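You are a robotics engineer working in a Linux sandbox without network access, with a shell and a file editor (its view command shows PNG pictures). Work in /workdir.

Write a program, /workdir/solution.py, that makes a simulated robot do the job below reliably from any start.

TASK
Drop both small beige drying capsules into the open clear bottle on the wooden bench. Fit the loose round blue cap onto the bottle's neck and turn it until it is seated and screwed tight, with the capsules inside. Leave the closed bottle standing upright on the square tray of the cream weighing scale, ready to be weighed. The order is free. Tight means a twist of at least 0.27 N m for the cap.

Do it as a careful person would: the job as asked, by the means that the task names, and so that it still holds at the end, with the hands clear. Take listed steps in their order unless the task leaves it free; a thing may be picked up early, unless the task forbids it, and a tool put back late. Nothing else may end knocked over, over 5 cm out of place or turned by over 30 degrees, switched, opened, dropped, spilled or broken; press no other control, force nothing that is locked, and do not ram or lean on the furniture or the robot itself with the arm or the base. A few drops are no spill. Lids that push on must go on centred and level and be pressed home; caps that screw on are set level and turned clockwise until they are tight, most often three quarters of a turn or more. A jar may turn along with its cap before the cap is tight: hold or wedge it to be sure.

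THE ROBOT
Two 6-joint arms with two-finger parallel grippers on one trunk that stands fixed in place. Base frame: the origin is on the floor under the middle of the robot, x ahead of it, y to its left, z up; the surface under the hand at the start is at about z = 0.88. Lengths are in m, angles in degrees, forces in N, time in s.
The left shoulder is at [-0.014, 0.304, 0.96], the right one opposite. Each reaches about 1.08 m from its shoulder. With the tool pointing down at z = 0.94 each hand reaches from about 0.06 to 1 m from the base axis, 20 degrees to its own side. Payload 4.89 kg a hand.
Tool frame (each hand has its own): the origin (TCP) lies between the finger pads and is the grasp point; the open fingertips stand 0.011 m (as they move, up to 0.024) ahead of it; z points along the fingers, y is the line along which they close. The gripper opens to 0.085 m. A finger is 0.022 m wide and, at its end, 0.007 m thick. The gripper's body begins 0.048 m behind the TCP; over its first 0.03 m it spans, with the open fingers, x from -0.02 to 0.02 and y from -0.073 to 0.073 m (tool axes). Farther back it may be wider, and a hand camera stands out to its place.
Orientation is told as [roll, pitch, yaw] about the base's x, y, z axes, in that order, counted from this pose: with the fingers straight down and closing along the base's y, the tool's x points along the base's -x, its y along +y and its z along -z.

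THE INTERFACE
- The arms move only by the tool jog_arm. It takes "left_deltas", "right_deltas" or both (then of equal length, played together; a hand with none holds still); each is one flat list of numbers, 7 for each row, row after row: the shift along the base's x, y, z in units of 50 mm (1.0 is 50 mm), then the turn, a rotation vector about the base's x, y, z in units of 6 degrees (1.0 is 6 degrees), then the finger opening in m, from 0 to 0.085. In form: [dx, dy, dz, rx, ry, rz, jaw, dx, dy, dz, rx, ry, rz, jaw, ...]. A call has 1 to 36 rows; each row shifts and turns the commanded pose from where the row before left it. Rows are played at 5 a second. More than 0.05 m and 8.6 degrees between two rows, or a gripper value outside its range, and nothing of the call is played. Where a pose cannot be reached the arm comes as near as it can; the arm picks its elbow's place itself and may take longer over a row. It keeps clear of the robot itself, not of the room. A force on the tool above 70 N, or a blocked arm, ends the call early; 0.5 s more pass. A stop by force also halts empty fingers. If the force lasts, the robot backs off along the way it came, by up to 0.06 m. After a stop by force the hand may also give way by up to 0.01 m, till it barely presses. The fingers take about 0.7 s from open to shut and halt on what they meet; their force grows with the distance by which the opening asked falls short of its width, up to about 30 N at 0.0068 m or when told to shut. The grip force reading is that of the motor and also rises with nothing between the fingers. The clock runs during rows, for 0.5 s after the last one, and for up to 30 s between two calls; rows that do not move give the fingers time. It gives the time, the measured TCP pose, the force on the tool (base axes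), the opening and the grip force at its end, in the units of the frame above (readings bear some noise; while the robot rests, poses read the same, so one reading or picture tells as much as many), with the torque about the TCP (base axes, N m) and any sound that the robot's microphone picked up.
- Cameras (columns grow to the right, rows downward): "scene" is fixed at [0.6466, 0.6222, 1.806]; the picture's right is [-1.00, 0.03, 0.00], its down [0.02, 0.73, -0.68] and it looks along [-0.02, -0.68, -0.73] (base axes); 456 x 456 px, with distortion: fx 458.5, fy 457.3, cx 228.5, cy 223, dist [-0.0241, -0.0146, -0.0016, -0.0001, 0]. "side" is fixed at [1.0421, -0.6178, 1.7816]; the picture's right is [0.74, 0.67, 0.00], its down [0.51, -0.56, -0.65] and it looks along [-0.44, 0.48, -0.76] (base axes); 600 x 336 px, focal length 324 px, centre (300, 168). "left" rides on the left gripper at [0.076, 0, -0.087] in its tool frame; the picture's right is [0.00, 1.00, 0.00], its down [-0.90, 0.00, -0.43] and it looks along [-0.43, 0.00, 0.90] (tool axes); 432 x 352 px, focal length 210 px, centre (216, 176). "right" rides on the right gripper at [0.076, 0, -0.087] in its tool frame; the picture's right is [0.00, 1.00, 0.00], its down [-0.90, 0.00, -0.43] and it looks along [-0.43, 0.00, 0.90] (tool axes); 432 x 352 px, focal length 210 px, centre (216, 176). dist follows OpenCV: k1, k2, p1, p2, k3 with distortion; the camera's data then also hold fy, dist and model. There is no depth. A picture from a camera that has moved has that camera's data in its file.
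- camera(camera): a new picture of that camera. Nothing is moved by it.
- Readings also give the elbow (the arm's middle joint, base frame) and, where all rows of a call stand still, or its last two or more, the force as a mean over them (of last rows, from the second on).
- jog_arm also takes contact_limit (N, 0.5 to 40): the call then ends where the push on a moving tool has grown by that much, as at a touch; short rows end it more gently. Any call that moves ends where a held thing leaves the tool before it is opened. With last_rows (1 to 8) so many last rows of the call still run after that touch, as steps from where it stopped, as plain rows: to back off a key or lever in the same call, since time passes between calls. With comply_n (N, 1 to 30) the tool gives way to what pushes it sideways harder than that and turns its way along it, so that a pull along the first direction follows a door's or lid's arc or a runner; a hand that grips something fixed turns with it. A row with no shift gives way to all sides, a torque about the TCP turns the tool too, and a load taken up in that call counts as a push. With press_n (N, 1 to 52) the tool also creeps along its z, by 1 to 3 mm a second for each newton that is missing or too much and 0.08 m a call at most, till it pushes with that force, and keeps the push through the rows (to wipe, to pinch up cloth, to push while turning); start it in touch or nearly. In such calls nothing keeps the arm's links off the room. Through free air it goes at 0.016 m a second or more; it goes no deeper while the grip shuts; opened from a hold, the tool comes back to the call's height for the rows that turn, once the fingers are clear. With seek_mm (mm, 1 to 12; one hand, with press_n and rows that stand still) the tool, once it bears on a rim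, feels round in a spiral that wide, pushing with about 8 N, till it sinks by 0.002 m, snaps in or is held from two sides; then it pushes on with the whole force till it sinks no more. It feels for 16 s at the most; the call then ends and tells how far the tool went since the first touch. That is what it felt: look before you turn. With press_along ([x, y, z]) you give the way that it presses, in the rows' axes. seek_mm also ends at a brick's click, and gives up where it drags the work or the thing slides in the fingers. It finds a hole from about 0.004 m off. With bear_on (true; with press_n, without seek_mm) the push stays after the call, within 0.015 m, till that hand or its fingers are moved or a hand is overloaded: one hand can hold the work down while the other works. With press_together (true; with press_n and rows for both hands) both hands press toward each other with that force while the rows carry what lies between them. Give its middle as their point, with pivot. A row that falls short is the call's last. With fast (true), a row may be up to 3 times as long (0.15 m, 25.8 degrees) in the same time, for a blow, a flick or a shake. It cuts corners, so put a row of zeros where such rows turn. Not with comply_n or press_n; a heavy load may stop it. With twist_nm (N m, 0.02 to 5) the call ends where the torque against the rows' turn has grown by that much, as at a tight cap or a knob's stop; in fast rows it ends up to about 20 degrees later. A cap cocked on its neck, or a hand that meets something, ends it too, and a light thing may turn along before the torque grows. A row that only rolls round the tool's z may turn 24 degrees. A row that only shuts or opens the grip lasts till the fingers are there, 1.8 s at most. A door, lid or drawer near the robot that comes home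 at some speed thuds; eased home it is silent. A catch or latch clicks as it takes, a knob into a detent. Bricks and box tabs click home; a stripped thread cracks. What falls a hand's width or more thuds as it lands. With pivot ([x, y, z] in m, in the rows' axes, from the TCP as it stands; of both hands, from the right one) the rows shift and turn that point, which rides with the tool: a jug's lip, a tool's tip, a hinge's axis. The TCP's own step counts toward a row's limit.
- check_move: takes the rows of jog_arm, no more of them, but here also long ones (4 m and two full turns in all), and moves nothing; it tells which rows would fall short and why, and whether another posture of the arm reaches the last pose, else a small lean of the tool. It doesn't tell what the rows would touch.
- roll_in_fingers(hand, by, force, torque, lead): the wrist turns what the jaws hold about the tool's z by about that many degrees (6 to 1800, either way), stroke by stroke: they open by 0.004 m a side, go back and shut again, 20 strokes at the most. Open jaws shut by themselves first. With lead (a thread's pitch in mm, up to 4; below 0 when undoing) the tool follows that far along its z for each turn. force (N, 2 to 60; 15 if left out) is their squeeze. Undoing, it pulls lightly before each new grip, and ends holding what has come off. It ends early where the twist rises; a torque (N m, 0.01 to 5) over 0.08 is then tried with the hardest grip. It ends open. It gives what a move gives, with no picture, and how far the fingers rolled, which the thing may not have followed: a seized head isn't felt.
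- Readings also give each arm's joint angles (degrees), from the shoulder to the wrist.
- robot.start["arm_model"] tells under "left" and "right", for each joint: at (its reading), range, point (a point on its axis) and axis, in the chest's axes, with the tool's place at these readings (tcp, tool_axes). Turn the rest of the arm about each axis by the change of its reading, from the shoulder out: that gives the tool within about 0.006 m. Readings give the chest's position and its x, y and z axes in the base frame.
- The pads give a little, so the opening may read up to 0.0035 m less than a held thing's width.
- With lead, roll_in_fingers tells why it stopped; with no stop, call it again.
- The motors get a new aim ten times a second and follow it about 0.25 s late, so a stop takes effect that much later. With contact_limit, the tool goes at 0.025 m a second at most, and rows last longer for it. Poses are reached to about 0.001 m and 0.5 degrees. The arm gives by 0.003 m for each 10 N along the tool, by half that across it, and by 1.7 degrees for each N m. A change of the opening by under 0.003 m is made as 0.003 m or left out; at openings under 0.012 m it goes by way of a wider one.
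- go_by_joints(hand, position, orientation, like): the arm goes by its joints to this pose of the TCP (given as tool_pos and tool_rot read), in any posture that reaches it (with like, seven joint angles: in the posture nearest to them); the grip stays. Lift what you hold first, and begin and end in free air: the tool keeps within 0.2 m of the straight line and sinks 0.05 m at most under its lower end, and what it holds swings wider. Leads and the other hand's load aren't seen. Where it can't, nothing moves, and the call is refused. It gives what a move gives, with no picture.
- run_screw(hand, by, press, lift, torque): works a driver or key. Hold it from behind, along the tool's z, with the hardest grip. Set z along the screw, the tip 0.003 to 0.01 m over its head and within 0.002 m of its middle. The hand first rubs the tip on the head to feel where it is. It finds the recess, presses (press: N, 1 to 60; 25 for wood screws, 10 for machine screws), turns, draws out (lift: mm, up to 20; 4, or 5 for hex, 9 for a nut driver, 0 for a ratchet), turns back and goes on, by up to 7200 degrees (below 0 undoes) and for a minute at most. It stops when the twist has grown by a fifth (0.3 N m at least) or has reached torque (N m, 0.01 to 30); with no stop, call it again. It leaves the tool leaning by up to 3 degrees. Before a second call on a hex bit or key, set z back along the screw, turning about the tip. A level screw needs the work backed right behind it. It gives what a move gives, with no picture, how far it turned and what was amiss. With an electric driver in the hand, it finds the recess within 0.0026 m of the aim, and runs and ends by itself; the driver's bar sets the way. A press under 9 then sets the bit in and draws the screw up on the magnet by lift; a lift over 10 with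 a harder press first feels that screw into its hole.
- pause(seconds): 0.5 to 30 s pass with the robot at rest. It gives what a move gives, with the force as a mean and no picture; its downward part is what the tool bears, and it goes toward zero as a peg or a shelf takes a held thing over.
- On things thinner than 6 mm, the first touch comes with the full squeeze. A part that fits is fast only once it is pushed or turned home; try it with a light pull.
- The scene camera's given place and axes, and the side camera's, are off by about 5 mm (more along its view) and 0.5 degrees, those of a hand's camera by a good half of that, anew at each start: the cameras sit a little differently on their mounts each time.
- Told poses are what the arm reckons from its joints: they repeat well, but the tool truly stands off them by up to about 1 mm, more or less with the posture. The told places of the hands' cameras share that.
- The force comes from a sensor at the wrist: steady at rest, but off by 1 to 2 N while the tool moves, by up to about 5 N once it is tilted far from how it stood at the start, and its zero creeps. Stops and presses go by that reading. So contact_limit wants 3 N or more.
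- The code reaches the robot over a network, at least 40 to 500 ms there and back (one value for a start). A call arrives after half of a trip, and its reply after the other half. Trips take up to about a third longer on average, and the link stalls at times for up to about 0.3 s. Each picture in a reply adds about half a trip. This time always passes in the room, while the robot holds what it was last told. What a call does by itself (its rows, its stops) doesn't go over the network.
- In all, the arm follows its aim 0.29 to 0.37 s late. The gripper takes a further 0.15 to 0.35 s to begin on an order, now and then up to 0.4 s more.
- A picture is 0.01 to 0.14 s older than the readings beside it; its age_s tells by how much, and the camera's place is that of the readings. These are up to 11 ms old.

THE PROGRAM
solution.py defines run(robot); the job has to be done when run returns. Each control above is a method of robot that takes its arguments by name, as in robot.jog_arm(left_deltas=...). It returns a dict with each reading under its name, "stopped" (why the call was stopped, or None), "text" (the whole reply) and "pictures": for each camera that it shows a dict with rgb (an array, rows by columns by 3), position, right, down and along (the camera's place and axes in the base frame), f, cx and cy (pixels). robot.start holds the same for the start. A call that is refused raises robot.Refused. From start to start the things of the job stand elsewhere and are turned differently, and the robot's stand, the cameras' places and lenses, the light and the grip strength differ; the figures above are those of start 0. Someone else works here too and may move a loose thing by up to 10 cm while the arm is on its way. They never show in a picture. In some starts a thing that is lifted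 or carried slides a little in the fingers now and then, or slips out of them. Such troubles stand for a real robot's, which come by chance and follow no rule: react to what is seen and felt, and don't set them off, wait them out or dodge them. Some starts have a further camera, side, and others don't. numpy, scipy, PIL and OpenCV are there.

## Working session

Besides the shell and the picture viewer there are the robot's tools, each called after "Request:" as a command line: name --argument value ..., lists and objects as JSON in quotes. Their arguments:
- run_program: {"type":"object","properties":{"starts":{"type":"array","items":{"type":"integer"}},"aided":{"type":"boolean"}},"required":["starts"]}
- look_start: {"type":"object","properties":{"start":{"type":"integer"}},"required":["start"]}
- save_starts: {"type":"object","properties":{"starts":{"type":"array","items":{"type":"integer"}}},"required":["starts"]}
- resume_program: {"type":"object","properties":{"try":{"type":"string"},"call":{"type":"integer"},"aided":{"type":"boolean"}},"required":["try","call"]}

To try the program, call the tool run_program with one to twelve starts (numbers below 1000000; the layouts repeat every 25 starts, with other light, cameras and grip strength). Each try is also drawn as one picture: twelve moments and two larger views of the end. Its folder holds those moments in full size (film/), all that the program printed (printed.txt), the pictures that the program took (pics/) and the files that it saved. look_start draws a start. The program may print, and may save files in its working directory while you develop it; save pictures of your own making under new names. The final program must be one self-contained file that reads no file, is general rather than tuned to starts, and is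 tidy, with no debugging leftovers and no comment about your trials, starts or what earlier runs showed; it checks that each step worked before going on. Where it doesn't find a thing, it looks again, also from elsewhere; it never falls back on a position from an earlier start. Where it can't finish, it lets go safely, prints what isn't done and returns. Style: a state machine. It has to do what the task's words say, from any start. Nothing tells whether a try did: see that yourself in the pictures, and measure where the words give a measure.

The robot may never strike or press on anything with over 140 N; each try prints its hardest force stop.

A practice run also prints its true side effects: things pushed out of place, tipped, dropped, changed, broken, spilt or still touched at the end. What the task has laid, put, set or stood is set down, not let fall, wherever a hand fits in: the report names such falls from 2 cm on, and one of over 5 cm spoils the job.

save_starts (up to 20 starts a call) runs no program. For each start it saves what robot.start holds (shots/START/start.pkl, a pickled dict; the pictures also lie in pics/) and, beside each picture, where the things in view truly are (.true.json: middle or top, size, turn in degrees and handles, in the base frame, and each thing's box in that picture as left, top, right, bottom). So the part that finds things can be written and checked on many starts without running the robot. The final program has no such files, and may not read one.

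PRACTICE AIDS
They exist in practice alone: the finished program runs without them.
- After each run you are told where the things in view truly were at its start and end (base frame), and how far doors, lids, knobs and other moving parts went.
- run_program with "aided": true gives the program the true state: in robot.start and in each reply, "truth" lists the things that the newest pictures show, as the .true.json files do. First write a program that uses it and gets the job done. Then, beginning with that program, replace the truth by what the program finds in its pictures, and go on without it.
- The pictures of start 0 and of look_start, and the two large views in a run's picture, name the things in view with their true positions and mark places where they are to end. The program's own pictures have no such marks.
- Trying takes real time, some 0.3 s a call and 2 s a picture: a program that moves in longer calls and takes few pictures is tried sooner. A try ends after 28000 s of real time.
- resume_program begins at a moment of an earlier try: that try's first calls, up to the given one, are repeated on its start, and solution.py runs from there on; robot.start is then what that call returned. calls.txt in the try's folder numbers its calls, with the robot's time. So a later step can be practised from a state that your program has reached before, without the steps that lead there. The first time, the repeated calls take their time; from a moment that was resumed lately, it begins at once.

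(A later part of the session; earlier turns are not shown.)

```bash
cd /workdir; cat src/c_vision.py
```

```text
# ---------------------------------------------------------------- seeing

CAMERA_MOUNT = np.array([0.076, 0.0, -0.087])
OPEN_ROWS = 195         # below this row the fingers may stand in the picture
RING_R = 0.01705        # the bottle's mouth shows as a dark ring of this radius


class Eye:
    """A hand's camera, with the bench's colour in it and how far it sits off its nominal mount."""

    def __init__(self, arm):
        self.arm, self.offset, self.calibrated, self.wood = arm, np.zeros(3), False, None

    def look(self):
        arm = self.arm
        picture = arm.call("camera", camera=arm.name)["pictures"][arm.name]
        view = View(picture, arm.position, arm.axes, self.offset, 0.0 if arm.load else arm.width)
        if self.wood is None:
            bench = level_grid(WORK_LOW + 0.1, WORK_HIGH - 0.1, BENCH_Z, 0.004)
            self.wood = np.median(view.sample(view.colours, bench)[view.shows(bench)], axis=0)
        view.wood = self.wood
        return view

    def calibrate(self, rings):
        """Finds the offset at which several views of the mouth agree; returns the mouth's place, or None."""
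        def corrected(ring, offset):
            camera, shift = ring.view.position, ring.view.tool @ offset
            scale = 1 + shift[2] / (camera[2] - MOUTH_Z)
            return np.r_[(camera + shift + scale * (ring.at - camera))[:2], scale * ring.radius]

        def misses(free):
            circles = np.array([corrected(ring, free[:3]) for ring in rings]) - [*free[3:], RING_R]
            return np.r_[(circles / [0.0003, 0.0003, 0.0001]).ravel(), free[:3] / 0.005]

        fit = least_squares(misses, [0, 0, 0, *rings[0].at[:2]], x_scale=0.001)
        if np.abs(fit.fun).max() > 4:
            return None
        self.offset, self.calibrated = self.offset + fit.x[:3], True
        return at_height(fit.x[3:], MOUTH_Z)


class View:
    """A picture of a hand's camera, with the camera's place."""

    def __init__(self, picture, tcp, tool, offset, gap):
        self.rgb = np.asarray(picture["rgb"], dtype=np.float32)
        self.light = np.log(self.rgb @ np.float32([0.3, 0.5, 0.2]) + 10)
        self.tcp, self.tool, self.gap, self.wood = tcp, tool, gap, None
        self.axes = np.array([picture["right"], picture["down"], picture["along"]])
        self.position = tcp + tool @ (CAMERA_MOUNT + offset)
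        self.f, self.centre = picture["f"], np.array([picture["cx"], picture["cy"]]) - 0.5

    def pixels(self, points):
        seen = (points - self.position) @ self.axes.T
        return self.centre + self.f * seen[..., :2] / np.maximum(seen[..., 2:], 1e-3)

    def on_level(self, pixels, z):
        rays = np.concatenate([(pixels - self.centre) / self.f, np.ones_like(pixels[..., :1])], -1) @ self.axes
        return self.position + rays * (z - self.position[2]) / rays[..., 2:]

    def sample(self, image, points):
        pixels = self.pixels(points).astype(np.float32)
        return cv2.remap(image, pixels, None, cv2.INTER_LINEAR, borderMode=cv2.BORDER_REPLICATE)

    def shows(self, points, margin=2):
        """Which points lie in the part of the picture that the hand leaves free."""
        column, row = np.moveaxis(self.pixels(points), -1, 0)
        inside = (column > margin) & (column < self.rgb.shape[1] - 1 - margin) & (row > margin)
        between_fingers = np.abs(column - self.centre[0]) < self.f * self.gap / 0.28 - 4 - margin
        return inside & (row < OPEN_ROWS + 60 * between_fingers - margin)

    @cached_property
    def colours(self):
        """How light, how pale (the opposite of yellow) and how green each pixel is, as logarithms."""
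        red, green, blue = cv2.split(np.log(cv2.GaussianBlur(self.rgb, (0, 0), 0.7) + 5))
        return np.dstack([(red + green + blue) / 3, blue - red, green - 0.6 * red - 0.4 * blue])

    @cached_property
    def shades(self):
        """The colours counted from that of the wood round about."""
        shades = self.colours - self.wood
        roughly = np.all(np.abs(shades) < [0.6, 0.15, 0.04], axis=2)
        if roughly.sum() > 3000:
            shades -= np.median(shades[roughly], axis=0)
        wood = wooden(shades).astype(np.float32)[..., None]
        weight = cv2.GaussianBlur(wood, (0, 0), 18)[..., None]
        return shades - cv2.GaussianBlur(shades * wood, (0, 0), 18) / (weight + 0.02)

    @cached_property
    def pallor(self):
        """Zero on wood and above zero on a capsule."""
        return self.shades @ np.float32([1.0, 1.2, 0.0])

    @cached_property
    def blueness(self):
        """Zero on grey, below zero on wood and above zero on the cap."""
        balance = math.exp(-self.wood[1] - 0.39)
        return cv2.GaussianBlur(balance * self.rgb[..., 2] - self.rgb[..., 0], (0, 0), 0.8) / math.exp(self.wood[0])


def level_grid(low, high, z, step):
    x, y = np.meshgrid(np.arange(low[0], high[0], step), np.arange(low[1], high[1], step), indexing="ij")
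    return np.dstack([x, y, np.full_like(x, z)])


def spokes(centre, radii, count):
    """Points on level circles round a centre, one row for each direction."""
    angles = np.arange(count) * 2 * np.pi / count
    directions = np.c_[np.cos(angles), np.sin(angles), np.zeros(count)]
    return centre + directions[:, None, :] * np.asarray(radii)[None, :, None]


def round_about(image, radius, count):
    """The image as seen from each pixel at some places on a circle round it."""
    reach = math.ceil(radius)
    padded = cv2.copyMakeBorder(image, reach, reach, reach, reach, cv2.BORDER_REPLICATE)
    offsets = np.rint(spokes(np.zeros(3), [radius], count)[:, 0, :2]).astype(int) + reach
    return np.array([padded[i:i + image.shape[0], j:j + image.shape[1]] for i, j in offsets])


def peaks(score, floor, spacing, most):
    """Indices of the highest separate peaks of a map."""
    score, found = np.array(score, dtype=np.float32), []
    while len(found) < most and score.max() > floor:
        i, j = np.unravel_index(score.argmax(), score.shape)
        found.append((i, j))
        cv2.circle(score, (int(j), int(i)), int(spacing), float(floor), -1)
    return found


def summit(profiles, places):
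    """Where each row of profiles is highest, finer than its steps, and how high."""
    top = np.clip(profiles.argmax(axis=1), 1, len(places) - 2)
    before, at, after = (profiles[np.arange(len(top)), top + k] for k in (-1, 0, 1))
    nudge = np.clip(0.5 * (after - before) / np.maximum(2 * at - before - after, 1e-9), -1, 1)
    return places[top] + nudge * (places[1] - places[0]), at


def fit_circle(points, centre, radius, slack):
    """The level circle through most of the points, and how far each lies off it."""
    def misses(circle):
        return np.linalg.norm(points[:, :2] - circle[:2], axis=1) - circle[2]

    circle = least_squares(misses, [centre[0], centre[1], radius], loss="cauchy", f_scale=slack, x_scale=0.01).x
    return at_height(circle, centre[2]), circle[2], np.abs(misses(circle))


@dataclass
class Circle:
    """A round thing's top as one picture shows it."""

    at: np.ndarray
    radius: float
    quality: float
    view: View


def trace_ring(view, centre):
    """Follows a thin dark ring; its quality is the share of it that is there."""
    radius, step = RING_R, 0.00025
    pixel = norm(centre - view.position) / view.f
    flank = round((0.0016 + 1.6 * pixel) / step)
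    for reach in (16, 8):
        radii = radius + step * np.arange(-reach - flank, reach + flank + 1)
        profiles = cv2.GaussianBlur(view.sample(view.light, spokes(centre, radii, 64)), (0, 0), 2.5, sigmaY=0.5)
        inner, middle, outer = profiles[:, :-2 * flank], profiles[:, flank:-flank], profiles[:, 2 * flank:]
        found, _ = summit((inner + outer) / 2 - middle, radii[flank:-flank])
        depth = (np.minimum(inner, outer) - middle).max(axis=1)
        dark = depth > max(0.08, 0.35 * np.median(depth))
        if dark.sum() < 16:
            return None
        points = centre + (spokes(centre, [1.0], 64)[:, 0] - centre) * found[:, None]
        centre, radius, off = fit_circle(points[dark], centre, radius, 0.25 * pixel)
    return Circle(centre, radius, np.sum(off < 0.5 * pixel) / 64, view)


def see_mouths(view, low, high, least=0.55):
    """Rings that may be the bottle's mouth within a stretch of the bench, the best first."""
    step = 0.0015
    grid = level_grid(low - 0.03, high + 0.03, MOUTH_Z, step)
    light = view.sample(view.light, grid)
    dark = cv2.morphologyEx(light, cv2.MORPH_BLACKHAT, cv2.getStructuringElement(cv2.MORPH_ELLIPSE, (7, 7)))
    dark = cv2.dilate(dark * view.shows(grid), np.ones((2, 2)))
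    score = np.sort(round_about(dark, RING_R / step, 24), axis=0)[4:14].mean(axis=0)
    score -= round_about(dark, 0.6 * RING_R / step, 8).mean(axis=0)
    rings = [trace_ring(view, grid[peak]) for peak in peaks(score, 0.04, 8, 6)]
    rings = [ring for ring in rings if ring and abs(ring.radius / RING_R - 1) < 0.1 and ring.quality > least]
    return sorted(rings, key=lambda ring: -ring.quality)


def wooden(shades):
    return np.all(np.abs(shades) < [0.5, 0.085, 0.035], axis=-1)


def beige(shades):
    light, pale, green = np.moveaxis(shades, -1, 0)
    return (light > -0.15) & (light < 0.55) & (pale > 0.10) & (pale < 0.36) & (np.abs(green) < 0.075)


@dataclass
class Drum:
    """A thing as fitted to a picture; the closed bottle is known by its cap. The axis points to its top."""

    kind: Kind
    at: np.ndarray
    axis: np.ndarray
    misfit: float = 0.0

    @property
    def upright(self):
        return self.axis[2] > 0.5

    @property
    def lying(self):
        return abs(self.axis[2]) < 0.5

    @property
    def middle(self):
        return self.at - (self.kind is BOTTLE) * (CAP_TIGHT - BOTTLE.height / 2) * self.axis

    @property
    def post(self):
        kind = self.kind
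        if self.lying:
            return (*self.middle[:2], math.hypot(kind.radius, kind.height / 2), BENCH_Z + 2 * kind.radius)
        return (*self.at[:2], kind.radius, BENCH_Z + kind.height)


def blobs(mask, least):
    """The pixels (column, row) of each patch of a mask, the largest first."""
    mask = cv2.morphologyEx(mask.astype(np.uint8), cv2.MORPH_OPEN, np.ones((3, 3), np.uint8))
    count, labels, stats, _ = cv2.connectedComponentsWithStats(mask, connectivity=4)
    large = sorted((i for i in range(1, count) if stats[i, 4] >= least), key=lambda i: -stats[i, 4])
    return [np.argwhere(labels == i)[:, ::-1].astype(float) for i in large[:8]]


def beige_spots(view, low, high):
    """Places in a stretch of the bench that have a capsule's colour and about its size."""
    step = 0.002
    grid = level_grid(low - 0.02, high + 0.02, BENCH_Z + CAPSULE_H, step)
    shades = view.sample(view.shades, grid)
    like = (beige(shades) & view.shows(grid)).astype(np.float32)
    score = cv2.blur(like, (7, 7)) - round_about(like, 0.020 / step, 16).mean(axis=0)
    score *= round_about(wooden(shades).astype(np.float32), 0.024 / step, 16).mean(axis=0) > 0.3
    return [grid[peak] for peak in peaks(score, 0.45, 8, 10)]


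def plain_beige(view, points, shading):
    """Whether some points all have a capsule's colour, allowing for so much difference in light."""
    shades = view.sample(view.shades, points).reshape(-1, 3)
    light, pale, _ = shades.mean(axis=0)
    return light > -0.02 and 0.12 < pale < 0.35 and np.all(shades.std(axis=0) < [shading, 0.02, 0.02])


def standing_capsule(view, centre):
    """Follows the edge of a capsule's flat top, which has to be round and sharp; None if it is not."""
    radius, step = CAPSULE_R, 0.00025
    pixel = norm(centre - view.position) / view.f
    for reach in (24, 14, 8):
        radii = CAPSULE_R + step * np.arange(-reach, reach + 1)
        profiles = cv2.GaussianBlur(view.sample(view.pallor, spokes(centre, radii, 32)), (0, 0), 2.5, sigmaY=0.6)
        found, _ = summit(-np.gradient(profiles, axis=1), radii)
        points = centre + (spokes(centre, [1.0], 32)[:, 0] - centre) * found[:, None]
        centre, radius, off = fit_circle(points, centre, CAPSULE_R, 0.3 * pixel)
    inside, outside = view.sample(view.pallor, spokes(centre, [0.6 * radius, radius + 0.001 + 1.5 * pixel], 32)).T
    quality = np.mean((off < 0.0003 + 0.35 * pixel) & (inside - outside > 0.1))
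    top = spokes(centre, [0.0, 0.002, 0.004, 0.006], 12)
    if quality > 0.8 and 0.94 < radius / CAPSULE_R < 1.12 and plain_beige(view, top, 0.06):
        return Drum(CAPSULE, centre - UP * CAPSULE_H / 2, UP, 0.002 * (1 - quality))
    return None


def lying_capsule(view, spot):
    """A capsule on its side shows from above as a pale oblong of its length and width; None if there is none."""
    step = 0.0005
    spot = view.on_level(view.pixels(spot), BENCH_Z + 1.3 * CAPSULE_R)
    grid = level_grid(*around(spot, 0.03), spot[2], step)
    pallor = view.sample(view.pallor, grid)
    core = np.median(pallor[np.linalg.norm(grid - spot, axis=2) < 0.005])
    for blob in blobs(pallor > 0.4 * core, 0.5 * CAPSULE_R * CAPSULE_H / step ** 2)[:1]:
        points = grid[tuple(blob.astype(int).T[::-1])]
        centre = points.mean(axis=0)
        spread, directions = np.linalg.eigh(np.cov(points.T))
        width, length = np.sqrt(12 * spread[1:])
        misfit = max(abs(length - CAPSULE_H), abs(width - 1.8 * CAPSULE_R))
        filled = len(points) * step ** 2 > 0.95 * width * length
        back = centre + np.linspace(-0.01, 0.005, 8)[None, :, None] * directions[:, 2]
        if misfit < 0.0035 and filled and plain_beige(view, back, 0.06):
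            return Drum(CAPSULE, at_height(centre, BENCH_Z + CAPSULE_R), directions[:, 2], 0.001 + misfit)
    return None


def see_capsules(view, low, high):
    """Capsules within a stretch of the bench."""
    spots = beige_spots(view, np.maximum(low, WORK_LOW - 0.05), np.minimum(high, WORK_HIGH))
    return list(filter(None, (standing_capsule(view, spot) or lying_capsule(view, spot) for spot in spots)))


OUTWARD = spokes(np.zeros(3), [1.0], 48)[:, 0, :2]


def cap_face(centre, axis, radii):
    """Points on circles in the end of the cap that an axis points to."""
    across = np.cross(axis, np.eye(3)[np.abs(axis).argmin()])
    across /= norm(across)
    circles = spokes(np.zeros(3), radii, 96)[..., :2] @ np.array([across, np.cross(axis, across)])
    return centre + axis * CAP_H / 2 + circles


def cap_outline(view, centre, axis):
    """The outermost pixel of the cap in each of the directions OUTWARD."""
    pixels = view.pixels(np.vstack([cap_face(centre, end * axis, [CAP_R])[:, 0] for end in (1, -1)]))
    return pixels[(OUTWARD @ pixels.T).argmax(axis=1)]


def blue_blobs(view):
    return blobs((view.blueness > 0.1) & (np.abs(view.colours[..., 2] - view.wood[2]) < 0.12), 60)


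def fit_cap(view, blob, place, guess):
    """Fits the cap to a blob's pixels, then to the edge of the blue.

    place turns the free numbers (all in m) into the cap's centre and axis.
    """
    def outline(free):
        return cap_outline(view, *place(free))

    def misses(free):
        return (np.sum(outline(free) * OUTWARD, axis=1) - extent)[usable]

    def fit(start, loss):
        return least_squares(misses, start, loss=loss, f_scale=0.5, x_scale=0.01, max_nfev=30).x

    outermost = blob[(OUTWARD @ blob.T).argmax(axis=1)]
    extent = np.sum(outermost * OUTWARD, axis=1) + 0.5
    usable = np.all((outermost > 3) & (outermost < np.array(view.light.shape[::-1]) - 4), axis=1)
    if usable.sum() < 20:
        return Drum(CAP, *place(np.array(guess)), math.inf)
    free, steps = fit(fit(np.array(guess, dtype=float), "soft_l1"), "cauchy"), np.arange(-3, 3.1, 0.25)
    off = np.sort(np.abs(misses(free)))[:round(0.8 * usable.sum())].mean()
    for _ in range(2):
        edge = outline(free)
        across = (edge[:, None] + OUTWARD[:, None] * steps[:, None]).astype(np.float32)
        profiles = cv2.remap(view.blueness, across, None, cv2.INTER_LINEAR, borderMode=cv2.BORDER_REPLICATE)
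        extent = np.sum(edge * OUTWARD, axis=1) + summit(-np.gradient(profiles, axis=1), steps)[0]
        free = fit(free, "cauchy")
    centre, axis = place(free)
    return Drum(CAP, centre, axis, off * norm(centre - view.position) / view.f)


def fit_standing_cap(view, blob, z):
    return fit_cap(view, blob, lambda free: (at_height(free, z), UP), view.on_level(blob.mean(axis=0), z)[:2])


def fit_lying_cap(view, blob, z):
    def place(free):
        return at_height(free, z), heading(math.degrees(free[2] / CAP_R))

    spot = view.on_level(blob.mean(axis=0), z)
    fits = [fit_cap(view, blob, place, [*spot[:2], CAP_R * math.radians(turn)]) for turn in (0, 60, 120)]
    return min(fits, key=lambda cap: cap.misfit)


def unevenness(view, cap):
    """How much the light differs over the end of the cap that faces the camera, and that end's direction."""
    facing_end = cap.axis * np.sign((view.position - cap.at) @ cap.axis)
    light = view.sample(view.colours, cap_face(cap.at, facing_end, CAP_R * np.linspace(0.1, 0.8, 8)))[..., 0]
    return np.ptp(np.percentile(light, [5, 95])), facing_end


def see_caps(view, low, high, kind):
    """The loose cap, or the closed bottle by its cap, standing or fallen within a stretch of the bench."""
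    levels = [(BENCH_Z + CAP_H / 2, BENCH_Z + CAP_R)]
    if kind is BOTTLE:
        levels = [(z + CAP_TIGHT, z + BOTTLE_R) for z in (BENCH_Z, TRAY_Z)]
    found = []
    for blob in blue_blobs(view):
        fits = []
        for standing, lying in levels:
            for fit, z in ((fit_standing_cap, standing), (fit_lying_cap, lying)):
                spot = view.on_level(blob.mean(axis=0), z)
                if np.all(spot[:2] > low) and np.all(spot[:2] < high) and view.shows(spot, 6):
                    fits.append(fit(view, blob, z))
        cap = min(fits, key=lambda cap: cap.misfit + 0.0002 * cap.lying, default=None)
        if cap and cap.misfit < 0.002:
            uneven, facing_end = unevenness(view, cap)
            flat = uneven < 0.25 or (kind is BOTTLE and not cap.lying)
            found.append(replace(cap, kind=kind, axis=facing_end if flat else -facing_end))
    return found


def see_cap_near(view, expected):
    """The level cap close to the camera, held or on the bottle, or None."""
    middle = view.pixels(expected)
    size = view.f * CAP_R / norm(expected - view.position)
    for blob in blue_blobs(view):
        blob = blob[np.linalg.norm(blob - middle, axis=1) < 2.2 * size]
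        if len(blob) > 1.2 * size ** 2:
            cap = fit_cap(view, blob, lambda free: (free, UP), expected)
            if cap.misfit < 0.002:
                return cap
    return None


def see(kind, view, low, high):
    """The things of a kind that a view shows within a stretch of the bench, the best first."""
    found = see_capsules(view, low, high) if kind is CAPSULE else see_caps(view, low, high, kind)
    return sorted(found, key=lambda thing: thing.misfit)


def see_tray(view):
    """The middle of the tray, whose metal floor shows as an even, light square, or None."""
    step = 0.003
    grid = level_grid((0.55, -0.6), (1.25, 0.5), TRAY_Z, step)
    light, pale, _ = np.moveaxis(view.sample(view.colours, grid) - view.wood, -1, 0)
    free = view.shows(grid) & (pale > 0.15)
    for level in np.arange(light[free].max(initial=0) - 0.04, -0.1, -0.03):
        for blob in blobs(free & (light > level), (0.14 / step) ** 2):
            (column, row), sides, _ = cv2.minAreaRect(blob.astype(np.float32))
            square = 0.145 < min(sides) * step and max(sides) * step < 0.2 and len(blob) > 0.9 * np.prod(sides)
            if square and np.std(light[tuple(blob.astype(int).T[::-1])]) < 0.08:
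                middle = grid[round(row), round(column)]
                hidden_by_rim = (max(sides) - min(sides)) * step
                return middle - heading(bearing(middle - view.position)) * hidden_by_rim / 2
    return None


def change_inside(before, after, mouth):
    """The area (m2) of the bottle's floor that differs between two views from one pose."""
    step = 0.001
    grid = level_grid(mouth[:2] - BOTTLE_R, mouth[:2] + BOTTLE_R, BENCH_Z + 0.02, step)
    floor = np.linalg.norm(grid[..., :2] - mouth[:2], axis=2) < BOTTLE_R - 0.003
    change = cv2.GaussianBlur(after.sample(after.pallor, grid) - before.sample(before.pallor, grid), (0, 0), 2)
    return np.sum(floor & (np.abs(change) > 0.12)) * step ** 2


class Clutter:
    """A map of what else lies on the bench; each cell is taken from the steepest view of it."""

    STEP = 0.006

    def __init__(self):
        self.grid = level_grid(WORK_LOW - [0, 0.15], WORK_HIGH + 0.1, BENCH_Z + 0.015, self.STEP)
        self.taken = np.zeros(self.grid.shape[:2], dtype=bool)
        self.slant = np.full(self.grid.shape[:2], 1.3)

    def note(self, view):
        rays = self.grid - view.position
        slant = np.linalg.norm(rays[..., :2], axis=2) / -rays[..., 2]
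        steeper = view.shows(self.grid) & (slant < self.slant)
        speckle = cv2.blur(np.abs(view.shades[..., 0] - cv2.blur(view.shades[..., 0], (7, 7))), (5, 5))
        bare = wooden(view.sample(view.shades, self.grid)) & (view.sample(speckle, self.grid) < 0.028)
        self.taken[steeper] = ~bare[steeper]
        self.slant[steeper] = slant[steeper]

    def clear(self, at, radius):
        self.taken &= np.linalg.norm(self.grid[..., :2] - at[:2], axis=2) > radius

    def posts(self, at, reach):
        """What lies near a place, as posts. Wide things count as tall; beyond the bench's edge is free."""
        wide = cv2.morphologyEx(self.taken.astype(np.uint8), cv2.MORPH_OPEN, np.ones((11, 11), np.uint8))
        _, labels = cv2.connectedComponents(wide)
        off_bench = cv2.dilate(np.isin(labels, labels[0][labels[0] > 0]).astype(np.uint8), np.ones((5, 5))) > 0
        off_bench[:np.argmax(off_bench.mean(axis=1) < 0.25)] = True
        solid = cv2.morphologyEx(self.taken.astype(np.uint8), cv2.MORPH_OPEN, np.ones((2, 2), np.uint8)) > 0
        near = solid & ~off_bench & (np.linalg.norm(self.grid[..., :2] - at[:2], axis=2) < reach)
        tops = BENCH_Z + np.where(wide[near], 0.065, 0.025)
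        return np.c_[self.grid[near][:, :2], np.full(len(tops), self.STEP / 2), tops]
```

```bash
cd /workdir; cat src/d_plan.py
```

```text
# ---------------------------------------------------------------- choosing poses

PAD_AHEAD = 0.013                               # from the TCP to the part of the pads that grips
STAND_OFF = 0.07                                # from here the holding hand goes in at the bottle
LOOKS = ((0, 14), (-15, 28), (-30, 42))         # the hand's tilt, and the slant at which it then sees a thing
SIDE_REST = Pose(np.array([0.56, -0.45, 1.16]), 180, HOLD_TILT)


def facing(arm, point):
    """The yaw at which a hand faces a point from its own side of the bench."""
    return float(np.clip(bearing(point - arm.chain.base), -50, 50))


def vantage(arm, target, yaw, z=CLEAR_Z, looks=LOOKS):
    """A pose at height z from which the hand's camera looks down at a point, or None."""
    for tilt, slant in looks:
        pose = Pose(at_height(target, z), yaw, tilt)
        mount = pose.axes @ CAMERA_MOUNT
        behind = (z + mount[2] - target[2]) * math.tan(math.radians(slant))
        pose = pose.shifted(-behind * heading(yaw) - at_height(mount, 0))
        if arm.reaches(pose):
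            return pose
    return None


def feeding_tilts(arm, mouth):
    """The tilts at which a hand can work over the bottle's mouth."""
    return [tilt for tilt in (0, -15, -30)
            if arm.reaches(*(Pose(at_height(mouth, z), facing(arm, mouth), tilt) for z in (MOUTH_Z, CLEAR_Z)))]


def top_grasps(arm, point, tilts):
    """Poses all round that have the pads at a point."""
    poses = [Pose(point, facing(arm, point) + turn, tilt) for tilt in tilts for turn in range(-165, 166, 15)]
    return [pose.backed(PAD_AHEAD) for pose in poses]


def side_grasps(arm, mouth):
    """The poses in which a hand can take the bottle from the side and lift it, with the strain of each."""
    found = []
    for azimuth in range(-30, 121, 5):
        grasp = Pose(at_height(mouth, BENCH_Z + HOLD_HEIGHT), 180 + azimuth, HOLD_TILT)
        outside = grasp.backed(STAND_OFF)
        postures = []
        for pose in (outside, grasp, outside.lifted_to(SIDE_CLEAR_Z), grasp.lifted_to(SIDE_CLEAR_Z)):
            postures.append(arm.chain.solve(pose))
            if postures[-1] is None:
                break
        else:
            found.append((grasp, max(abs(angles[4] + 90) + 3 * max(0, angles[2] - 138) for angles in postures)))
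    return found


def nearest(things, point):
    return min(things, key=lambda thing: apart(thing.at, point), default=None)
```

```bash
cd /workdir; cat src/e_job.py
```

```text
# ---------------------------------------------------------------- the job

class State(enum.Enum):
    SURVEY = "look over the bench"
    FIND_TRAY = "find the scale's tray"
    SHIFT_BOTTLE = "move the bottle to where both hands reach it"
    PICK_CAPSULE = "pick up a capsule"
    DROP_CAPSULE = "drop the capsule into the bottle"
    HOLD_BOTTLE = "take hold of the bottle"
    PICK_CAP = "pick up the cap"
    SEAT_CAP = "set the cap on the neck"
    SCREW_CAP = "screw the cap tight"
    CARRY_BOTTLE = "stand the bottle on the tray"
    DONE = "done"


class Closure(enum.Enum):
    OFF = "the cap is not on the bottle"
    LOOSE = "the cap is not screwed tight"
    TIGHT = "the cap is tight"


class Job:
    """The state machine. Each state does one step and checks it; what is known then decides the next."""

    TRIES = 6               # for each state
    TWIST = 0.45            # N m, well over what counts as tight

    def __init__(self, robot):
        readings = dict(robot.start)
        self.left = Arm(robot, "left", readings, Pose(np.array([0.36, 0.50, 1.20])))
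        self.right = Arm(robot, "right", readings, Pose(np.array([0.38, -0.55, 1.20])))
        self.arms = (self.left, self.right)
        self.clutter, self.surveyed = Clutter(), False
        self.bottle = self.cap = self.tray = self.last_seen = None
        self.capsules, self.failed_grasps = [], []
        self.inside = self.perhaps_inside = self.empty_surveys = 0
        self.closure, self.cap_before_hold, self.on_tray = Closure.OFF, False, False
        self.troubles = dict.fromkeys(State, 0)

    def run(self):
        for _ in range(60):
            state = self.next_state()
            if state is State.DONE:
                print("Done: the closed bottle stands on the tray with both capsules in it.")
                return
            try:
                getattr(self, state.name.lower())()
            except Trouble as trouble:
                print(f"Could not {state.value}: {trouble}.")
                self.troubles[state] += 1
                self.recover(trouble)
                if self.troubles[state] >= self.TRIES:
                    break
        self.give_up()

    def next_state(self):
        if self.on_tray:
            return State.DONE
        if self.bottle is None or not self.surveyed:
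            return State.SURVEY
        if self.tray is None:
            return State.FIND_TRAY
        if self.holder("capsule"):
            return State.DROP_CAPSULE
        if not self.holder("bottle") and not self.workable(self.bottle):
            return State.SHIFT_BOTTLE
        if self.inside < 2:
            return State.PICK_CAPSULE if self.capsules else State.SURVEY
        cap_wanted = self.closure is Closure.OFF and not self.holder("cap")
        if cap_wanted and self.cap is None:
            return State.SURVEY
        if cap_wanted and (self.holder("bottle") or self.cap_before_hold):
            return State.PICK_CAP
        if not self.holder("bottle"):
            return State.HOLD_BOTTLE
        return {Closure.OFF: State.SEAT_CAP, Closure.LOOSE: State.SCREW_CAP}.get(self.closure, State.CARRY_BOTTLE)

    # ------------------------------------------------------------ states

    def survey(self):
        """Looks at the bench from above: all of it the first time, later until what is wanted shows."""
        if self.holder("bottle"):
            self.let_go_of_bottle()
        for arm, pose in self.survey_poses():
            self.use(arm)
            arm.travel(pose, opening=None if arm.load else WIDE)
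            self.note(arm.eye.look())
            if self.surveyed and self.next_state() is not State.SURVEY:
                self.empty_surveys = 0
                return
        self.surveyed = True
        if self.next_state() is State.SURVEY:
            self.empty_surveys += 1
            if self.bottle is not None and self.perhaps_inside and self.empty_surveys > 1:
                self.inside, self.perhaps_inside, self.empty_surveys = self.inside + 1, self.perhaps_inside - 1, 0
                return
            wanted = "bottle" if self.bottle is None else "capsule" if self.inside < 2 else "cap"
            raise Trouble(f"no {wanted} is to be seen")

    def find_tray(self):
        arm = self.right
        self.use(arm)
        for x, y, tilt in ((0.70, -0.18, -35), (0.62, -0.18, -35), (0.72, -0.30, -30), (0.66, -0.02, -35)):
            arm.travel(Pose(np.array([x, y, 1.22]), 0, tilt), opening=None if arm.load else WIDE)
            self.tray = see_tray(arm.eye.look())
            if self.tray is not None:
                return
        raise Trouble("it is not to be seen")

    def shift_bottle(self):
        """Takes the bottle by its neck and carries it low over the bench to a free place."""
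        free = [arm for arm in self.arms if not arm.load and feeding_tilts(arm, self.bottle)]
        if not free:
            raise Trouble("no free hand reaches it")
        arm = min(free, key=lambda arm: apart(arm.chain.base, self.bottle))
        self.sight_bottle(arm)
        if self.workable(self.bottle):
            return
        spot, lift = self.place_for_bottle()
        neck = at_height(self.bottle, MOUTH_Z - 0.011)
        grasp = top_grasps(arm, neck, feeding_tilts(arm, self.bottle)[:1])[11]
        arm.travel(grasp.shifted(0.04 * UP), opening=0.06)
        self.check_mouth(arm)
        self.close_in(arm, grasp)
        arm.take("bottle", 2 * (NECK_R if self.closure is Closure.OFF else CAP_R), at_height(neck, BENCH_Z), grasp.tilt)
        arm.move(grasp.shifted(lift * UP), 0.05)
        arm.move(arm.bearing_load(at_height(spot, BENCH_Z + lift), facing(arm, spot)), 0.08)
        self.set_down(arm, BENCH_Z, 0.06)
        self.bottle = at_height(spot, MOUTH_Z)
        arm.move(arm.pose.lifted_to(CLEAR_Z))
        self.sight_bottle(arm)

    def pick_capsule(self):
        capsule = self.capsules.pop(0)
        self.last_seen = capsule.at
        able = [arm for arm in self.arms if vantage(arm, capsule.at, facing(arm, capsule.at))]
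        arm = min(able or self.arms, key=lambda arm: max(apart(arm.chain.base, capsule.at), apart(arm.chain.base, self.bottle))
                  - 0.1 * arm.eye.calibrated)
        try:
            self.sight_bottle(arm)
        except Trouble:
            self.capsules.append(capsule)
            raise
        self.pick(arm, CAPSULE, capsule.at, feeding_tilts(arm, self.bottle))

    def drop_capsule(self):
        """Feeds the capsule into the mouth, lets go, and looks whether the bottle's inside has changed."""
        arm = self.holder("capsule")
        before = self.sight_bottle(arm)
        lookout = arm.pose
        try:
            above = arm.bearing_load(self.bottle + (CAPSULE_H / 2 + 0.012) * UP, lookout.yaw)
            arm.move(above, 0.1)
            arm.settle_on(above)
            self.check_mouth(arm)
            if arm.feel(-0.018 * UP, 4):
                arm.eye.calibrated = False
                raise Trouble("it met the rim")
            arm.release(0.034)
        except Slipped as slip:
            print(f"Over the bottle, {slip}.")
            arm.release(0.034)
        self.last_seen = self.bottle
        self.perhaps_inside += 1
        arm.move(arm.pose.lifted_to(CLEAR_Z))
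        arm.move(lookout)
        after = arm.eye.look()
        ring = trace_ring(after, self.bottle)
        if not ring or apart(ring.at, self.bottle) > 0.003 or change_inside(before.view, after, self.bottle) < 6e-5:
            raise Trouble("it is not to be seen in the bottle")
        self.inside, self.perhaps_inside = self.inside + 1, self.perhaps_inside - 1

    def hold_bottle(self):
        """The right hand takes the bottle from the side, while the left one's camera watches the mouth."""
        holder, watcher = self.right, self.left
        if not holder.sideways:
            self.park(watcher)
            holder.travel(replace(SIDE_REST, yaw=0, tilt=0), opening=WIDE)
            holder.swing(SIDE_REST)
        self.sight_bottle(watcher)
        grasp = self.plan_hold()
        if self.closure is Closure.OFF and not watcher.load and self.room_for_cap(grasp) < 0:
            self.cap_before_hold = True
            return
        watcher.travel(vantage(watcher, self.bottle, facing(watcher, self.bottle), 1.22, ((0, 20), *LOOKS[1:])) or watcher.rest)
        outside = grasp.backed(STAND_OFF)
        holder.move(outside.lifted_to(SIDE_CLEAR_Z), opening=WIDE)
        self.check_mouth(watcher)
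        holder.move(outside.shifted(0.04 * UP), 0.15)
        self.close_in(holder, outside)
        self.check_mouth(watcher)
        self.close_in(holder, grasp)
        holder.take("bottle", 2 * BOTTLE_R, at_height(self.bottle, BENCH_Z), HOLD_TILT)

    def pick_cap(self):
        self.last_seen, self.cap, self.cap_before_hold = self.cap.at, None, True
        self.pick(self.left, CAP, self.last_seen, [0])

    def seat_cap(self):
        """Lines the cap up with the mouth, both seen in one picture, and lowers it until it bears."""
        arm = self.left
        self.follow_cap(arm, self.sight_bottle(arm, 90).view)
        above = arm.bearing_load(self.bottle + (CAP_H / 2 + 0.008) * UP, 90)
        arm.move(above.shifted(0.008 * UP), 0.1)
        arm.move(above, 0.1)
        arm.settle_on(above)
        arm.feel(-0.034 * UP, 5, 0.002)
        if self.follow_cap(arm, arm.eye.look())[2] > BENCH_Z + CAP_SET + 0.005:
            arm.play([(np.zeros(3), np.zeros(3))] * 4, press_n=8, seek_mm=4)
            if self.follow_cap(arm, arm.eye.look())[2] > BENCH_Z + CAP_SET + 0.005:
                raise Trouble("it does not go down over the neck")
        self.closure = Closure.LOOSE

    def screw_cap(self):
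        """Turns the cap in strokes of half a turn until the twist rises, then by small steps to the full twist."""
        arm, turned = self.left, 0.0
        for stroke in range(7):
            if stroke or not arm.load or norm(arm.load.place - [0, 0, PAD_AHEAD]) > 0.003:
                self.regrip_cap()
            start, slack = arm.pose.yaw, arm.torque[2]
            stopped = arm.turn(-180, press_n=5, twist_nm=0.15)
            turned += start - arm.pose.yaw
            if stopped:
                break
        else:
            raise Trouble("the twist does not rise")
        for _ in range(16):
            if arm.torque[2] - slack > self.TWIST:
                break
            arm.turn(-3)
        twist = arm.torque[2] - slack
        if twist < self.TWIST:
            raise Trouble(f"the twist stays at {twist:.2f} N m")
        print(f"The cap went round by {turned:.0f} degrees and took {twist:.2f} N m.")
        arm.release(0.058)
        arm.move(arm.pose.lifted_to(CLEAR_Z))
        self.closure = Closure.TIGHT

    def carry_bottle(self):
        arm = self.right
        self.park(self.left)
        for _ in range(3):
            hold = arm.pose
            arm.move(hold.shifted(0.015 * UP), 0.04)
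            if self.follow_bottle()[2] > BENCH_Z + 0.009:
                break
            self.set_down(arm, BENCH_Z, WIDE)
            arm.move(hold)
            arm.take("bottle", 2 * BOTTLE_R, at_height(self.bottle, BENCH_Z), HOLD_TILT)
        yaw = 180 + bearing(self.tray - arm.chain.base) - 6
        for place, facing_yaw in ((self.bottle, arm.pose.yaw), (self.tray + 0.22 * heading(yaw), yaw), (self.tray, yaw)):
            arm.move(arm.bearing_load(at_height(place, TRAY_RIM_Z + 0.035), facing_yaw), 0.12)
            self.follow_bottle()
        self.set_down(arm, TRAY_Z, WIDE)
        arm.move(arm.pose.backed(0.1), 0.1)
        cap = see_cap_near(arm.eye.look(), self.tray + CAP_TIGHT * UP)
        if cap is None or abs(cap.at[2] - TRAY_Z - CAP_TIGHT) > 0.01 or apart(cap.at, self.tray) > 0.045:
            raise Trouble("it is not to be seen standing there")
        self.on_tray = True
        arm.move(arm.pose.shifted(0.08 * (heading(yaw) + UP)))

    # ------------------------------------------------------------ looking

    def survey_poses(self):
        """Where to look from: at the place where a thing was last seen, then all over; lower if that failed."""
        poses = []
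        if self.last_seen is not None:
            arm = min(self.arms, key=lambda arm: apart(arm.chain.base, self.last_seen))
            poses.append((arm, vantage(arm, at_height(self.last_seen, BENCH_Z), facing(arm, self.last_seen), 1.18)))
        for arm, side in ((self.left, 1), (self.right, -1)):
            if self.empty_surveys % 2 == 0:
                places = [(0.34, 0.18, 1.26, 0), (0.55, 0.18, 1.26, 0), (0.66, 0.18, 1.24, -15)]
            else:
                places = [(x, y, 1.17, 0) for y, xs in ((0.33, (0.66, 0.5, 0.33)), (0.1, (0.33, 0.5, 0.66))) for x in xs]
            yaw = side * (0, -25, 25)[self.empty_surveys % 3]
            poses += [(arm, Pose(np.array([x, side * y - 0.03, z]), yaw, tilt)) for x, y, z, tilt in places]
        return [(arm, pose) for arm, pose in poses if pose and arm.reaches(pose)]

    def note(self, view):
        """Takes in whatever a view of the bench shows."""
        if not self.surveyed:
            self.clutter.note(view)
        if self.closure is Closure.OFF:
            rings = see_mouths(view, WORK_LOW, WORK_HIGH)
            if rings and (self.bottle is None or rings[0].quality > 0.8):
                self.bottle = rings[0].at
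            if not self.holder("cap"):
                self.cap = next(iter(see_caps(view, WORK_LOW, WORK_HIGH)), self.cap)
        for capsule in see_capsules(view, WORK_LOW, WORK_HIGH):
            self.capsules = [known for known in self.capsules if apart(known.at, capsule.at) > 0.018] + [capsule]
        if self.bottle is not None:
            self.capsules = [known for known in self.capsules if apart(known.at, self.bottle) > BOTTLE_R + 0.005]
            self.clutter.clear(self.bottle, 0.065)
        self.capsules.sort(key=lambda capsule: capsule.misfit)
        for thing, reach in [(capsule, 0.028) for capsule in self.capsules] + [(self.cap, 0.042)] * bool(self.cap):
            self.clutter.clear(thing.at, reach)

    def sight_bottle(self, arm, yaw=None):
        """Looks at the mouth from just above it, following it if it has moved; returns its ring."""
        self.use(arm)
        for turn in (0, 0, 45, -45, 0):
            pose = vantage(arm, self.bottle, (facing(arm, self.bottle) if yaw is None else yaw) + turn)
            if pose is None:
                continue
            arm.travel(pose, 0.15 if arm.load else 0.22)
            rings = see_mouths(arm.eye.look(), *around(self.bottle, 0.14))
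            if rings:
                moved, self.bottle = apart(rings[0].at, self.bottle), rings[0].at
                if moved < 0.012 and arm.eye.calibrated:
                    return rings[0]
                if moved < 0.012:
                    self.calibrate(arm, rings[0])
        self.last_seen, self.bottle = self.bottle, None
        raise Trouble("the bottle is no longer where it was")

    def calibrate(self, arm, ring):
        """Finds how the hand's camera sits on its mount, by looking at the mouth from several sides."""
        rings, ahead = [ring], facing(arm, self.bottle)
        poses = [next(filter(None, (vantage(arm, self.bottle, ahead + share * (side - ahead)) for share in (1, 0.7, 0.4))), None)
                 for side in (-90, 90)]
        poses.insert(1, vantage(arm, self.bottle, ahead, looks=((-15, 34), (-30, 42))))
        for pose in filter(None, poses):
            arm.travel(pose)
            rings += see_mouths(arm.eye.look(), *around(self.bottle, 0.012))[:1]
        mouth = arm.eye.calibrate(rings) if len(rings) > 1 else None
        if mouth is not None:
            self.bottle = mouth

    def check_mouth(self, arm):
        """Makes sure that the bottle has not been moved; the hand may hide much of the mouth."""
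        ring = trace_ring(arm.eye.look(), self.bottle)
        if not ring or ring.quality < 0.38 or apart(ring.at, self.bottle) > 0.004:
            raise Trouble("the bottle is no longer where it was")

    def inspect(self, arm, kind, place):
        """Looks at a capsule or the cap from above, from other sides too if it does not show."""
        self.use(arm)
        for turn in (0, 60, -60):
            pose = vantage(arm, place, facing(arm, place) + turn)
            if pose:
                arm.travel(pose, opening=kind.opening)
                thing = self.spot(arm, kind, place)
                if thing:
                    return thing
        raise Trouble("it is no longer where it was")

    def spot(self, arm, kind, place):
        seen = kind.see(arm.eye.look(), *around(place, 0.12))
        return nearest([thing for thing in seen if apart(thing.at, self.bottle) > BOTTLE_R + 0.005], place)

    def follow_cap(self, arm, view):
        """Measures where the held cap now is, as it may have slid in the fingers."""
        cap = see_cap_near(view, arm.position + arm.axes @ arm.load.place)
        if cap:
            arm.load.place = arm.axes.T @ (cap.at - arm.position)
        return arm.position + arm.axes @ arm.load.place

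    def follow_bottle(self):
        """Measures by its cap where the held bottle's foot now is, as it may have slid in the fingers."""
        arm = self.right
        foot = arm.position + arm.axes @ arm.load.place
        cap = see_cap_near(arm.eye.look(), foot + CAP_TIGHT * UP)
        if cap:
            foot = at_height(foot, cap.at[2] - CAP_TIGHT)
            arm.load.place = arm.axes.T @ (foot - arm.position)
        return foot

    # ------------------------------------------------------------ choosing

    def holder(self, name):
        return next((arm for arm in self.arms if arm.load and arm.load.name == name), None)

    def workable(self, mouth):
        """Whether the right hand can hold a bottle that stands there, and the left one turn its cap."""
        turning = [Pose(at_height(mouth, z) + 0.02 * heading(yaw), yaw) for z in (MOUTH_Z, CLEAR_Z) for yaw in (-90, 90)]
        return self.left.reaches(*turning) and len(side_grasps(self.right, mouth)) >= 6

    def loose_posts(self, but=None):
        """The capsules and the cap on the bench, as posts."""
        things = [(capsule, CAPSULE) for capsule in self.capsules] + [(self.cap, CAP)] * bool(self.cap)
        return [(*thing.at[:2], kind.radius, BENCH_Z + kind.height) for thing, kind in things
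                if but is None or apart(thing.at, but) > 0.018]

    def plan_pick(self, arm, kind, thing, tilts):
        """The grasp that leaves most room round the hand."""
        posts = bottle_posts(self.bottle) + self.loose_posts(thing.at)
        if self.holder("bottle"):
            posts += hand_posts(self.right.pose, self.right.width)
        clutter = self.clutter.posts(thing.at, 0.14)

        def merit(pose):
            room = min(clearance(pose, kind.opening, posts), 0.015) + 0.4 * min(clearance(pose, kind.opening, clutter), 0.01)
            strain = 2e-4 * abs(pose.tilt) + 2e-5 * abs(pose.yaw - facing(arm, thing.at))
            return room - strain - 0.01 * self.failed_near(pose)

        for pose in sorted(top_grasps(arm, thing.at + kind.lead * UP, tilts), key=merit, reverse=True):
            if clearance(pose, kind.opening, posts) > 0.001 and arm.reaches(pose, pose.lifted_to(CLEAR_Z)):
                return pose
        raise Trouble("the hand cannot get at it")

    def plan_hold(self):
        """The side grasp that is easiest on the arm and keeps off the cap and the clutter."""
        posts = np.vstack([self.clutter.posts(self.bottle, 0.4), np.reshape(self.loose_posts(), (-1, 4))])

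        def cost(option):
            grasp, strain = option
            room = min(clearance(grasp.backed(back), WIDE, posts) for back in (0, STAND_OFF / 2, STAND_OFF))
            return strain - 5000 * min(room, 0.008) - 2000 * min(self.room_for_cap(grasp), 0.01) + 40 * self.failed_near(grasp)

        options = side_grasps(self.right, self.bottle)
        if not options:
            raise Trouble("the right hand cannot get at it")
        return min(options, key=cost)[0]

    def room_for_cap(self, hold):
        """The room that a hold on the bottle leaves for the other hand at the cap."""
        return clearance(hold, WIDE, [(*self.cap.at[:2], 0.05, CLEAR_Z)] if self.cap else [])

    def failed_near(self, pose):
        return sum(norm(pose.at - failed.at) < 0.02 and abs(pose.yaw - failed.yaw) < 20 for failed in self.failed_grasps)

    def free_places(self, near, room):
        """Places in the middle of the bench with this much room round them, the nearest first."""
        posts = np.vstack([self.clutter.posts(near, 1.0), np.reshape(self.loose_posts(), (-1, 4))])
        places = level_grid((0.42, -0.08), (0.63, 0.17), BENCH_Z, 0.02).reshape(-1, 3)
        gaps = [np.min(np.linalg.norm(posts[:, :2] - place[:2], axis=1) - posts[:, 2], initial=1.0) for place in places]
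        free = places[np.array(gaps) >= min(room, max(gaps))]
        return sorted(free, key=lambda place: apart(place, near)), posts

    def place_for_bottle(self):
        """A free place where the bottle can be worked on, and how far it has to be lifted on the way."""
        places, posts = self.free_places(self.bottle, BOTTLE_R + 0.035)
        spot = next((place for place in places if self.workable(at_height(place, MOUTH_Z))), None)
        if spot is None:
            raise Trouble("there is no free place for it")
        way = np.linspace(self.bottle[:2], spot[:2], 30)
        in_the_way = np.linalg.norm(way[:, None] - posts[:, :2], axis=2).min(axis=0) < BOTTLE_R + 0.008 + posts[:, 2]
        return spot, posts[in_the_way, 3].max(initial=BENCH_Z) - BENCH_Z + 0.015

    # ------------------------------------------------------------ handling

    def park(self, arm):
        rest = SIDE_REST if arm.sideways else arm.rest
        if norm(arm.position - rest.at) > 0.01:
            arm.travel(rest)

    def use(self, arm):
        """Readies an arm for work from above, with the other one out of its way or at the bottle."""
        for other in self.arms:
            if other is not arm and other is not self.holder("bottle"):
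                self.park(other)
        if arm.sideways:
            self.park(arm)
            arm.swing(replace(SIDE_REST, yaw=0, tilt=0))

    def close_in(self, arm, goal):
        """Goes the last stretch to a grasp slowly, ready to stop at a touch."""
        if arm.feel(goal.at - arm.position, 5, 0.005):
            self.failed_grasps.append(goal)
            raise Trouble("the hand touched something on the way")

    def pick(self, arm, kind, place, tilts):
        """Takes a capsule or the cap from above, after a last look from just over it."""
        thing = self.inspect(arm, kind, place)
        for _ in range(3):
            self.last_seen = thing.at
            grasp = self.plan_pick(arm, kind, thing, tilts)
            arm.travel(grasp.shifted(0.045 * UP))
            seen = self.spot(arm, kind, thing.at)
            if seen is None:
                break
            if apart(seen.at, thing.at) < 0.004:
                self.capsules = [known for known in self.capsules if apart(known.at, seen.at) > 0.018]
                self.close_in(arm, grasp.shifted(seen.at - thing.at))
                arm.take(kind.name, 2 * kind.radius, seen.at, grasp.tilt)
                return
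            thing = seen
        raise Trouble("it is no longer where it was")

    def regrip_cap(self):
        """Takes the cap on the neck afresh, squarely and with the wrist wound back."""
        arm = self.left
        arm.release(0.057)
        grasp = Pose(at_height(self.bottle, min(arm.position[2], BENCH_Z + CAP_SET + PAD_AHEAD)), 90)
        arm.move(grasp)
        arm.take("cap", 2 * CAP_R, grasp.at - PAD_AHEAD * UP, 0)

    def set_down(self, arm, z, opening):
        """Lowers a load, whose place is that of its foot, onto a surface and lets go once that bears it."""
        foot = (arm.position + arm.axes @ arm.load.place)[2]
        if foot > z + 0.016:
            arm.move(arm.pose.shifted((z + 0.015 - foot) * UP), 0.08)
        if not arm.feel(-0.03 * UP, 4, 0.002):
            raise Trouble("nothing bears it")
        arm.release(opening)

    def let_go_of_bottle(self):
        arm = self.right
        arm.release(WIDE)
        self.withdraw(arm)

    def withdraw(self, arm):
        """Takes a hand up and out of the way of the things on the bench."""
        if arm.sideways and arm.position[2] < SIDE_CLEAR_Z - 0.01:
            back = [arm.pose.backed(distance) for distance in (STAND_OFF, 0.04, 0.0)]
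            arm.move(next(filter(arm.reaches, back), arm.pose), 0.1)
            arm.move(arm.pose.lifted_to(SIDE_CLEAR_Z))
        elif arm.position[2] < CLEAR_Z - 0.005:
            arm.move(arm.pose.lifted_to(CLEAR_Z), 0.15)

    # ------------------------------------------------------------ when things go wrong

    def recover(self, trouble):
        """Brings the hands back into free air and forgets where a dropped thing was."""
        for _ in range(3):
            if isinstance(trouble, Slipped):
                self.lose(trouble)
            try:
                self.left.call("pause", seconds=2)
                for arm in self.arms:
                    if not arm.load:
                        arm.grip(WIDE if arm.sideways else max(arm.opening, 0.045))
                    if arm is not self.holder("bottle") and not (arm.load and self.closure is Closure.LOOSE):
                        self.withdraw(arm)
                return
            except Trouble as further:
                trouble = further

    def lose(self, slip):
        self.last_seen = slip.where
        if slip.name == "bottle":
            self.bottle = None
        if slip.name == "capsule" and self.bottle is not None and apart(slip.where, self.bottle) < 0.05:
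            self.perhaps_inside += 1

    def give_up(self):
        """Sets down what the hands hold, takes them clear and tells what is left to do."""
        for arm in self.arms:
            try:
                if arm.load:
                    self.put_away(arm)
                self.withdraw(arm)
            except Trouble as trouble:
                print(f"Could not clear the {arm.name} hand: {trouble}.")
        undone = [f"{2 - self.inside} of the capsules did not get into the bottle"] * (self.inside < 2)
        undone += [self.closure.value] * (self.closure is not Closure.TIGHT)
        print("Not done: " + "; ".join(undone + ["the bottle does not stand on the tray"]) + ".")

    def put_away(self, arm):
        if arm.load.name == "bottle":
            spot, opening = self.bottle, WIDE
        elif self.closure is not Closure.OFF:
            return arm.release(CAP.opening)
        else:
            kind = CAP if arm.load.name == "cap" else CAPSULE
            self.use(arm)
            places = self.free_places(arm.position, 0.06)[0]
            spot = next((place for place in places if self.bottle is None or apart(place, self.bottle) > 0.12), places[0])
            arm.load.place, opening = arm.load.place - tool_axes(0, arm.load.tilt).T @ UP * kind.height / 2, kind.opening
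        foot = arm.position + arm.axes @ arm.load.place
        arm.move(arm.bearing_load(at_height(spot, foot[2]), arm.pose.yaw), 0.12)
        return self.set_down(arm, BENCH_Z, opening)


def run(robot):
    Job(robot).run()
```

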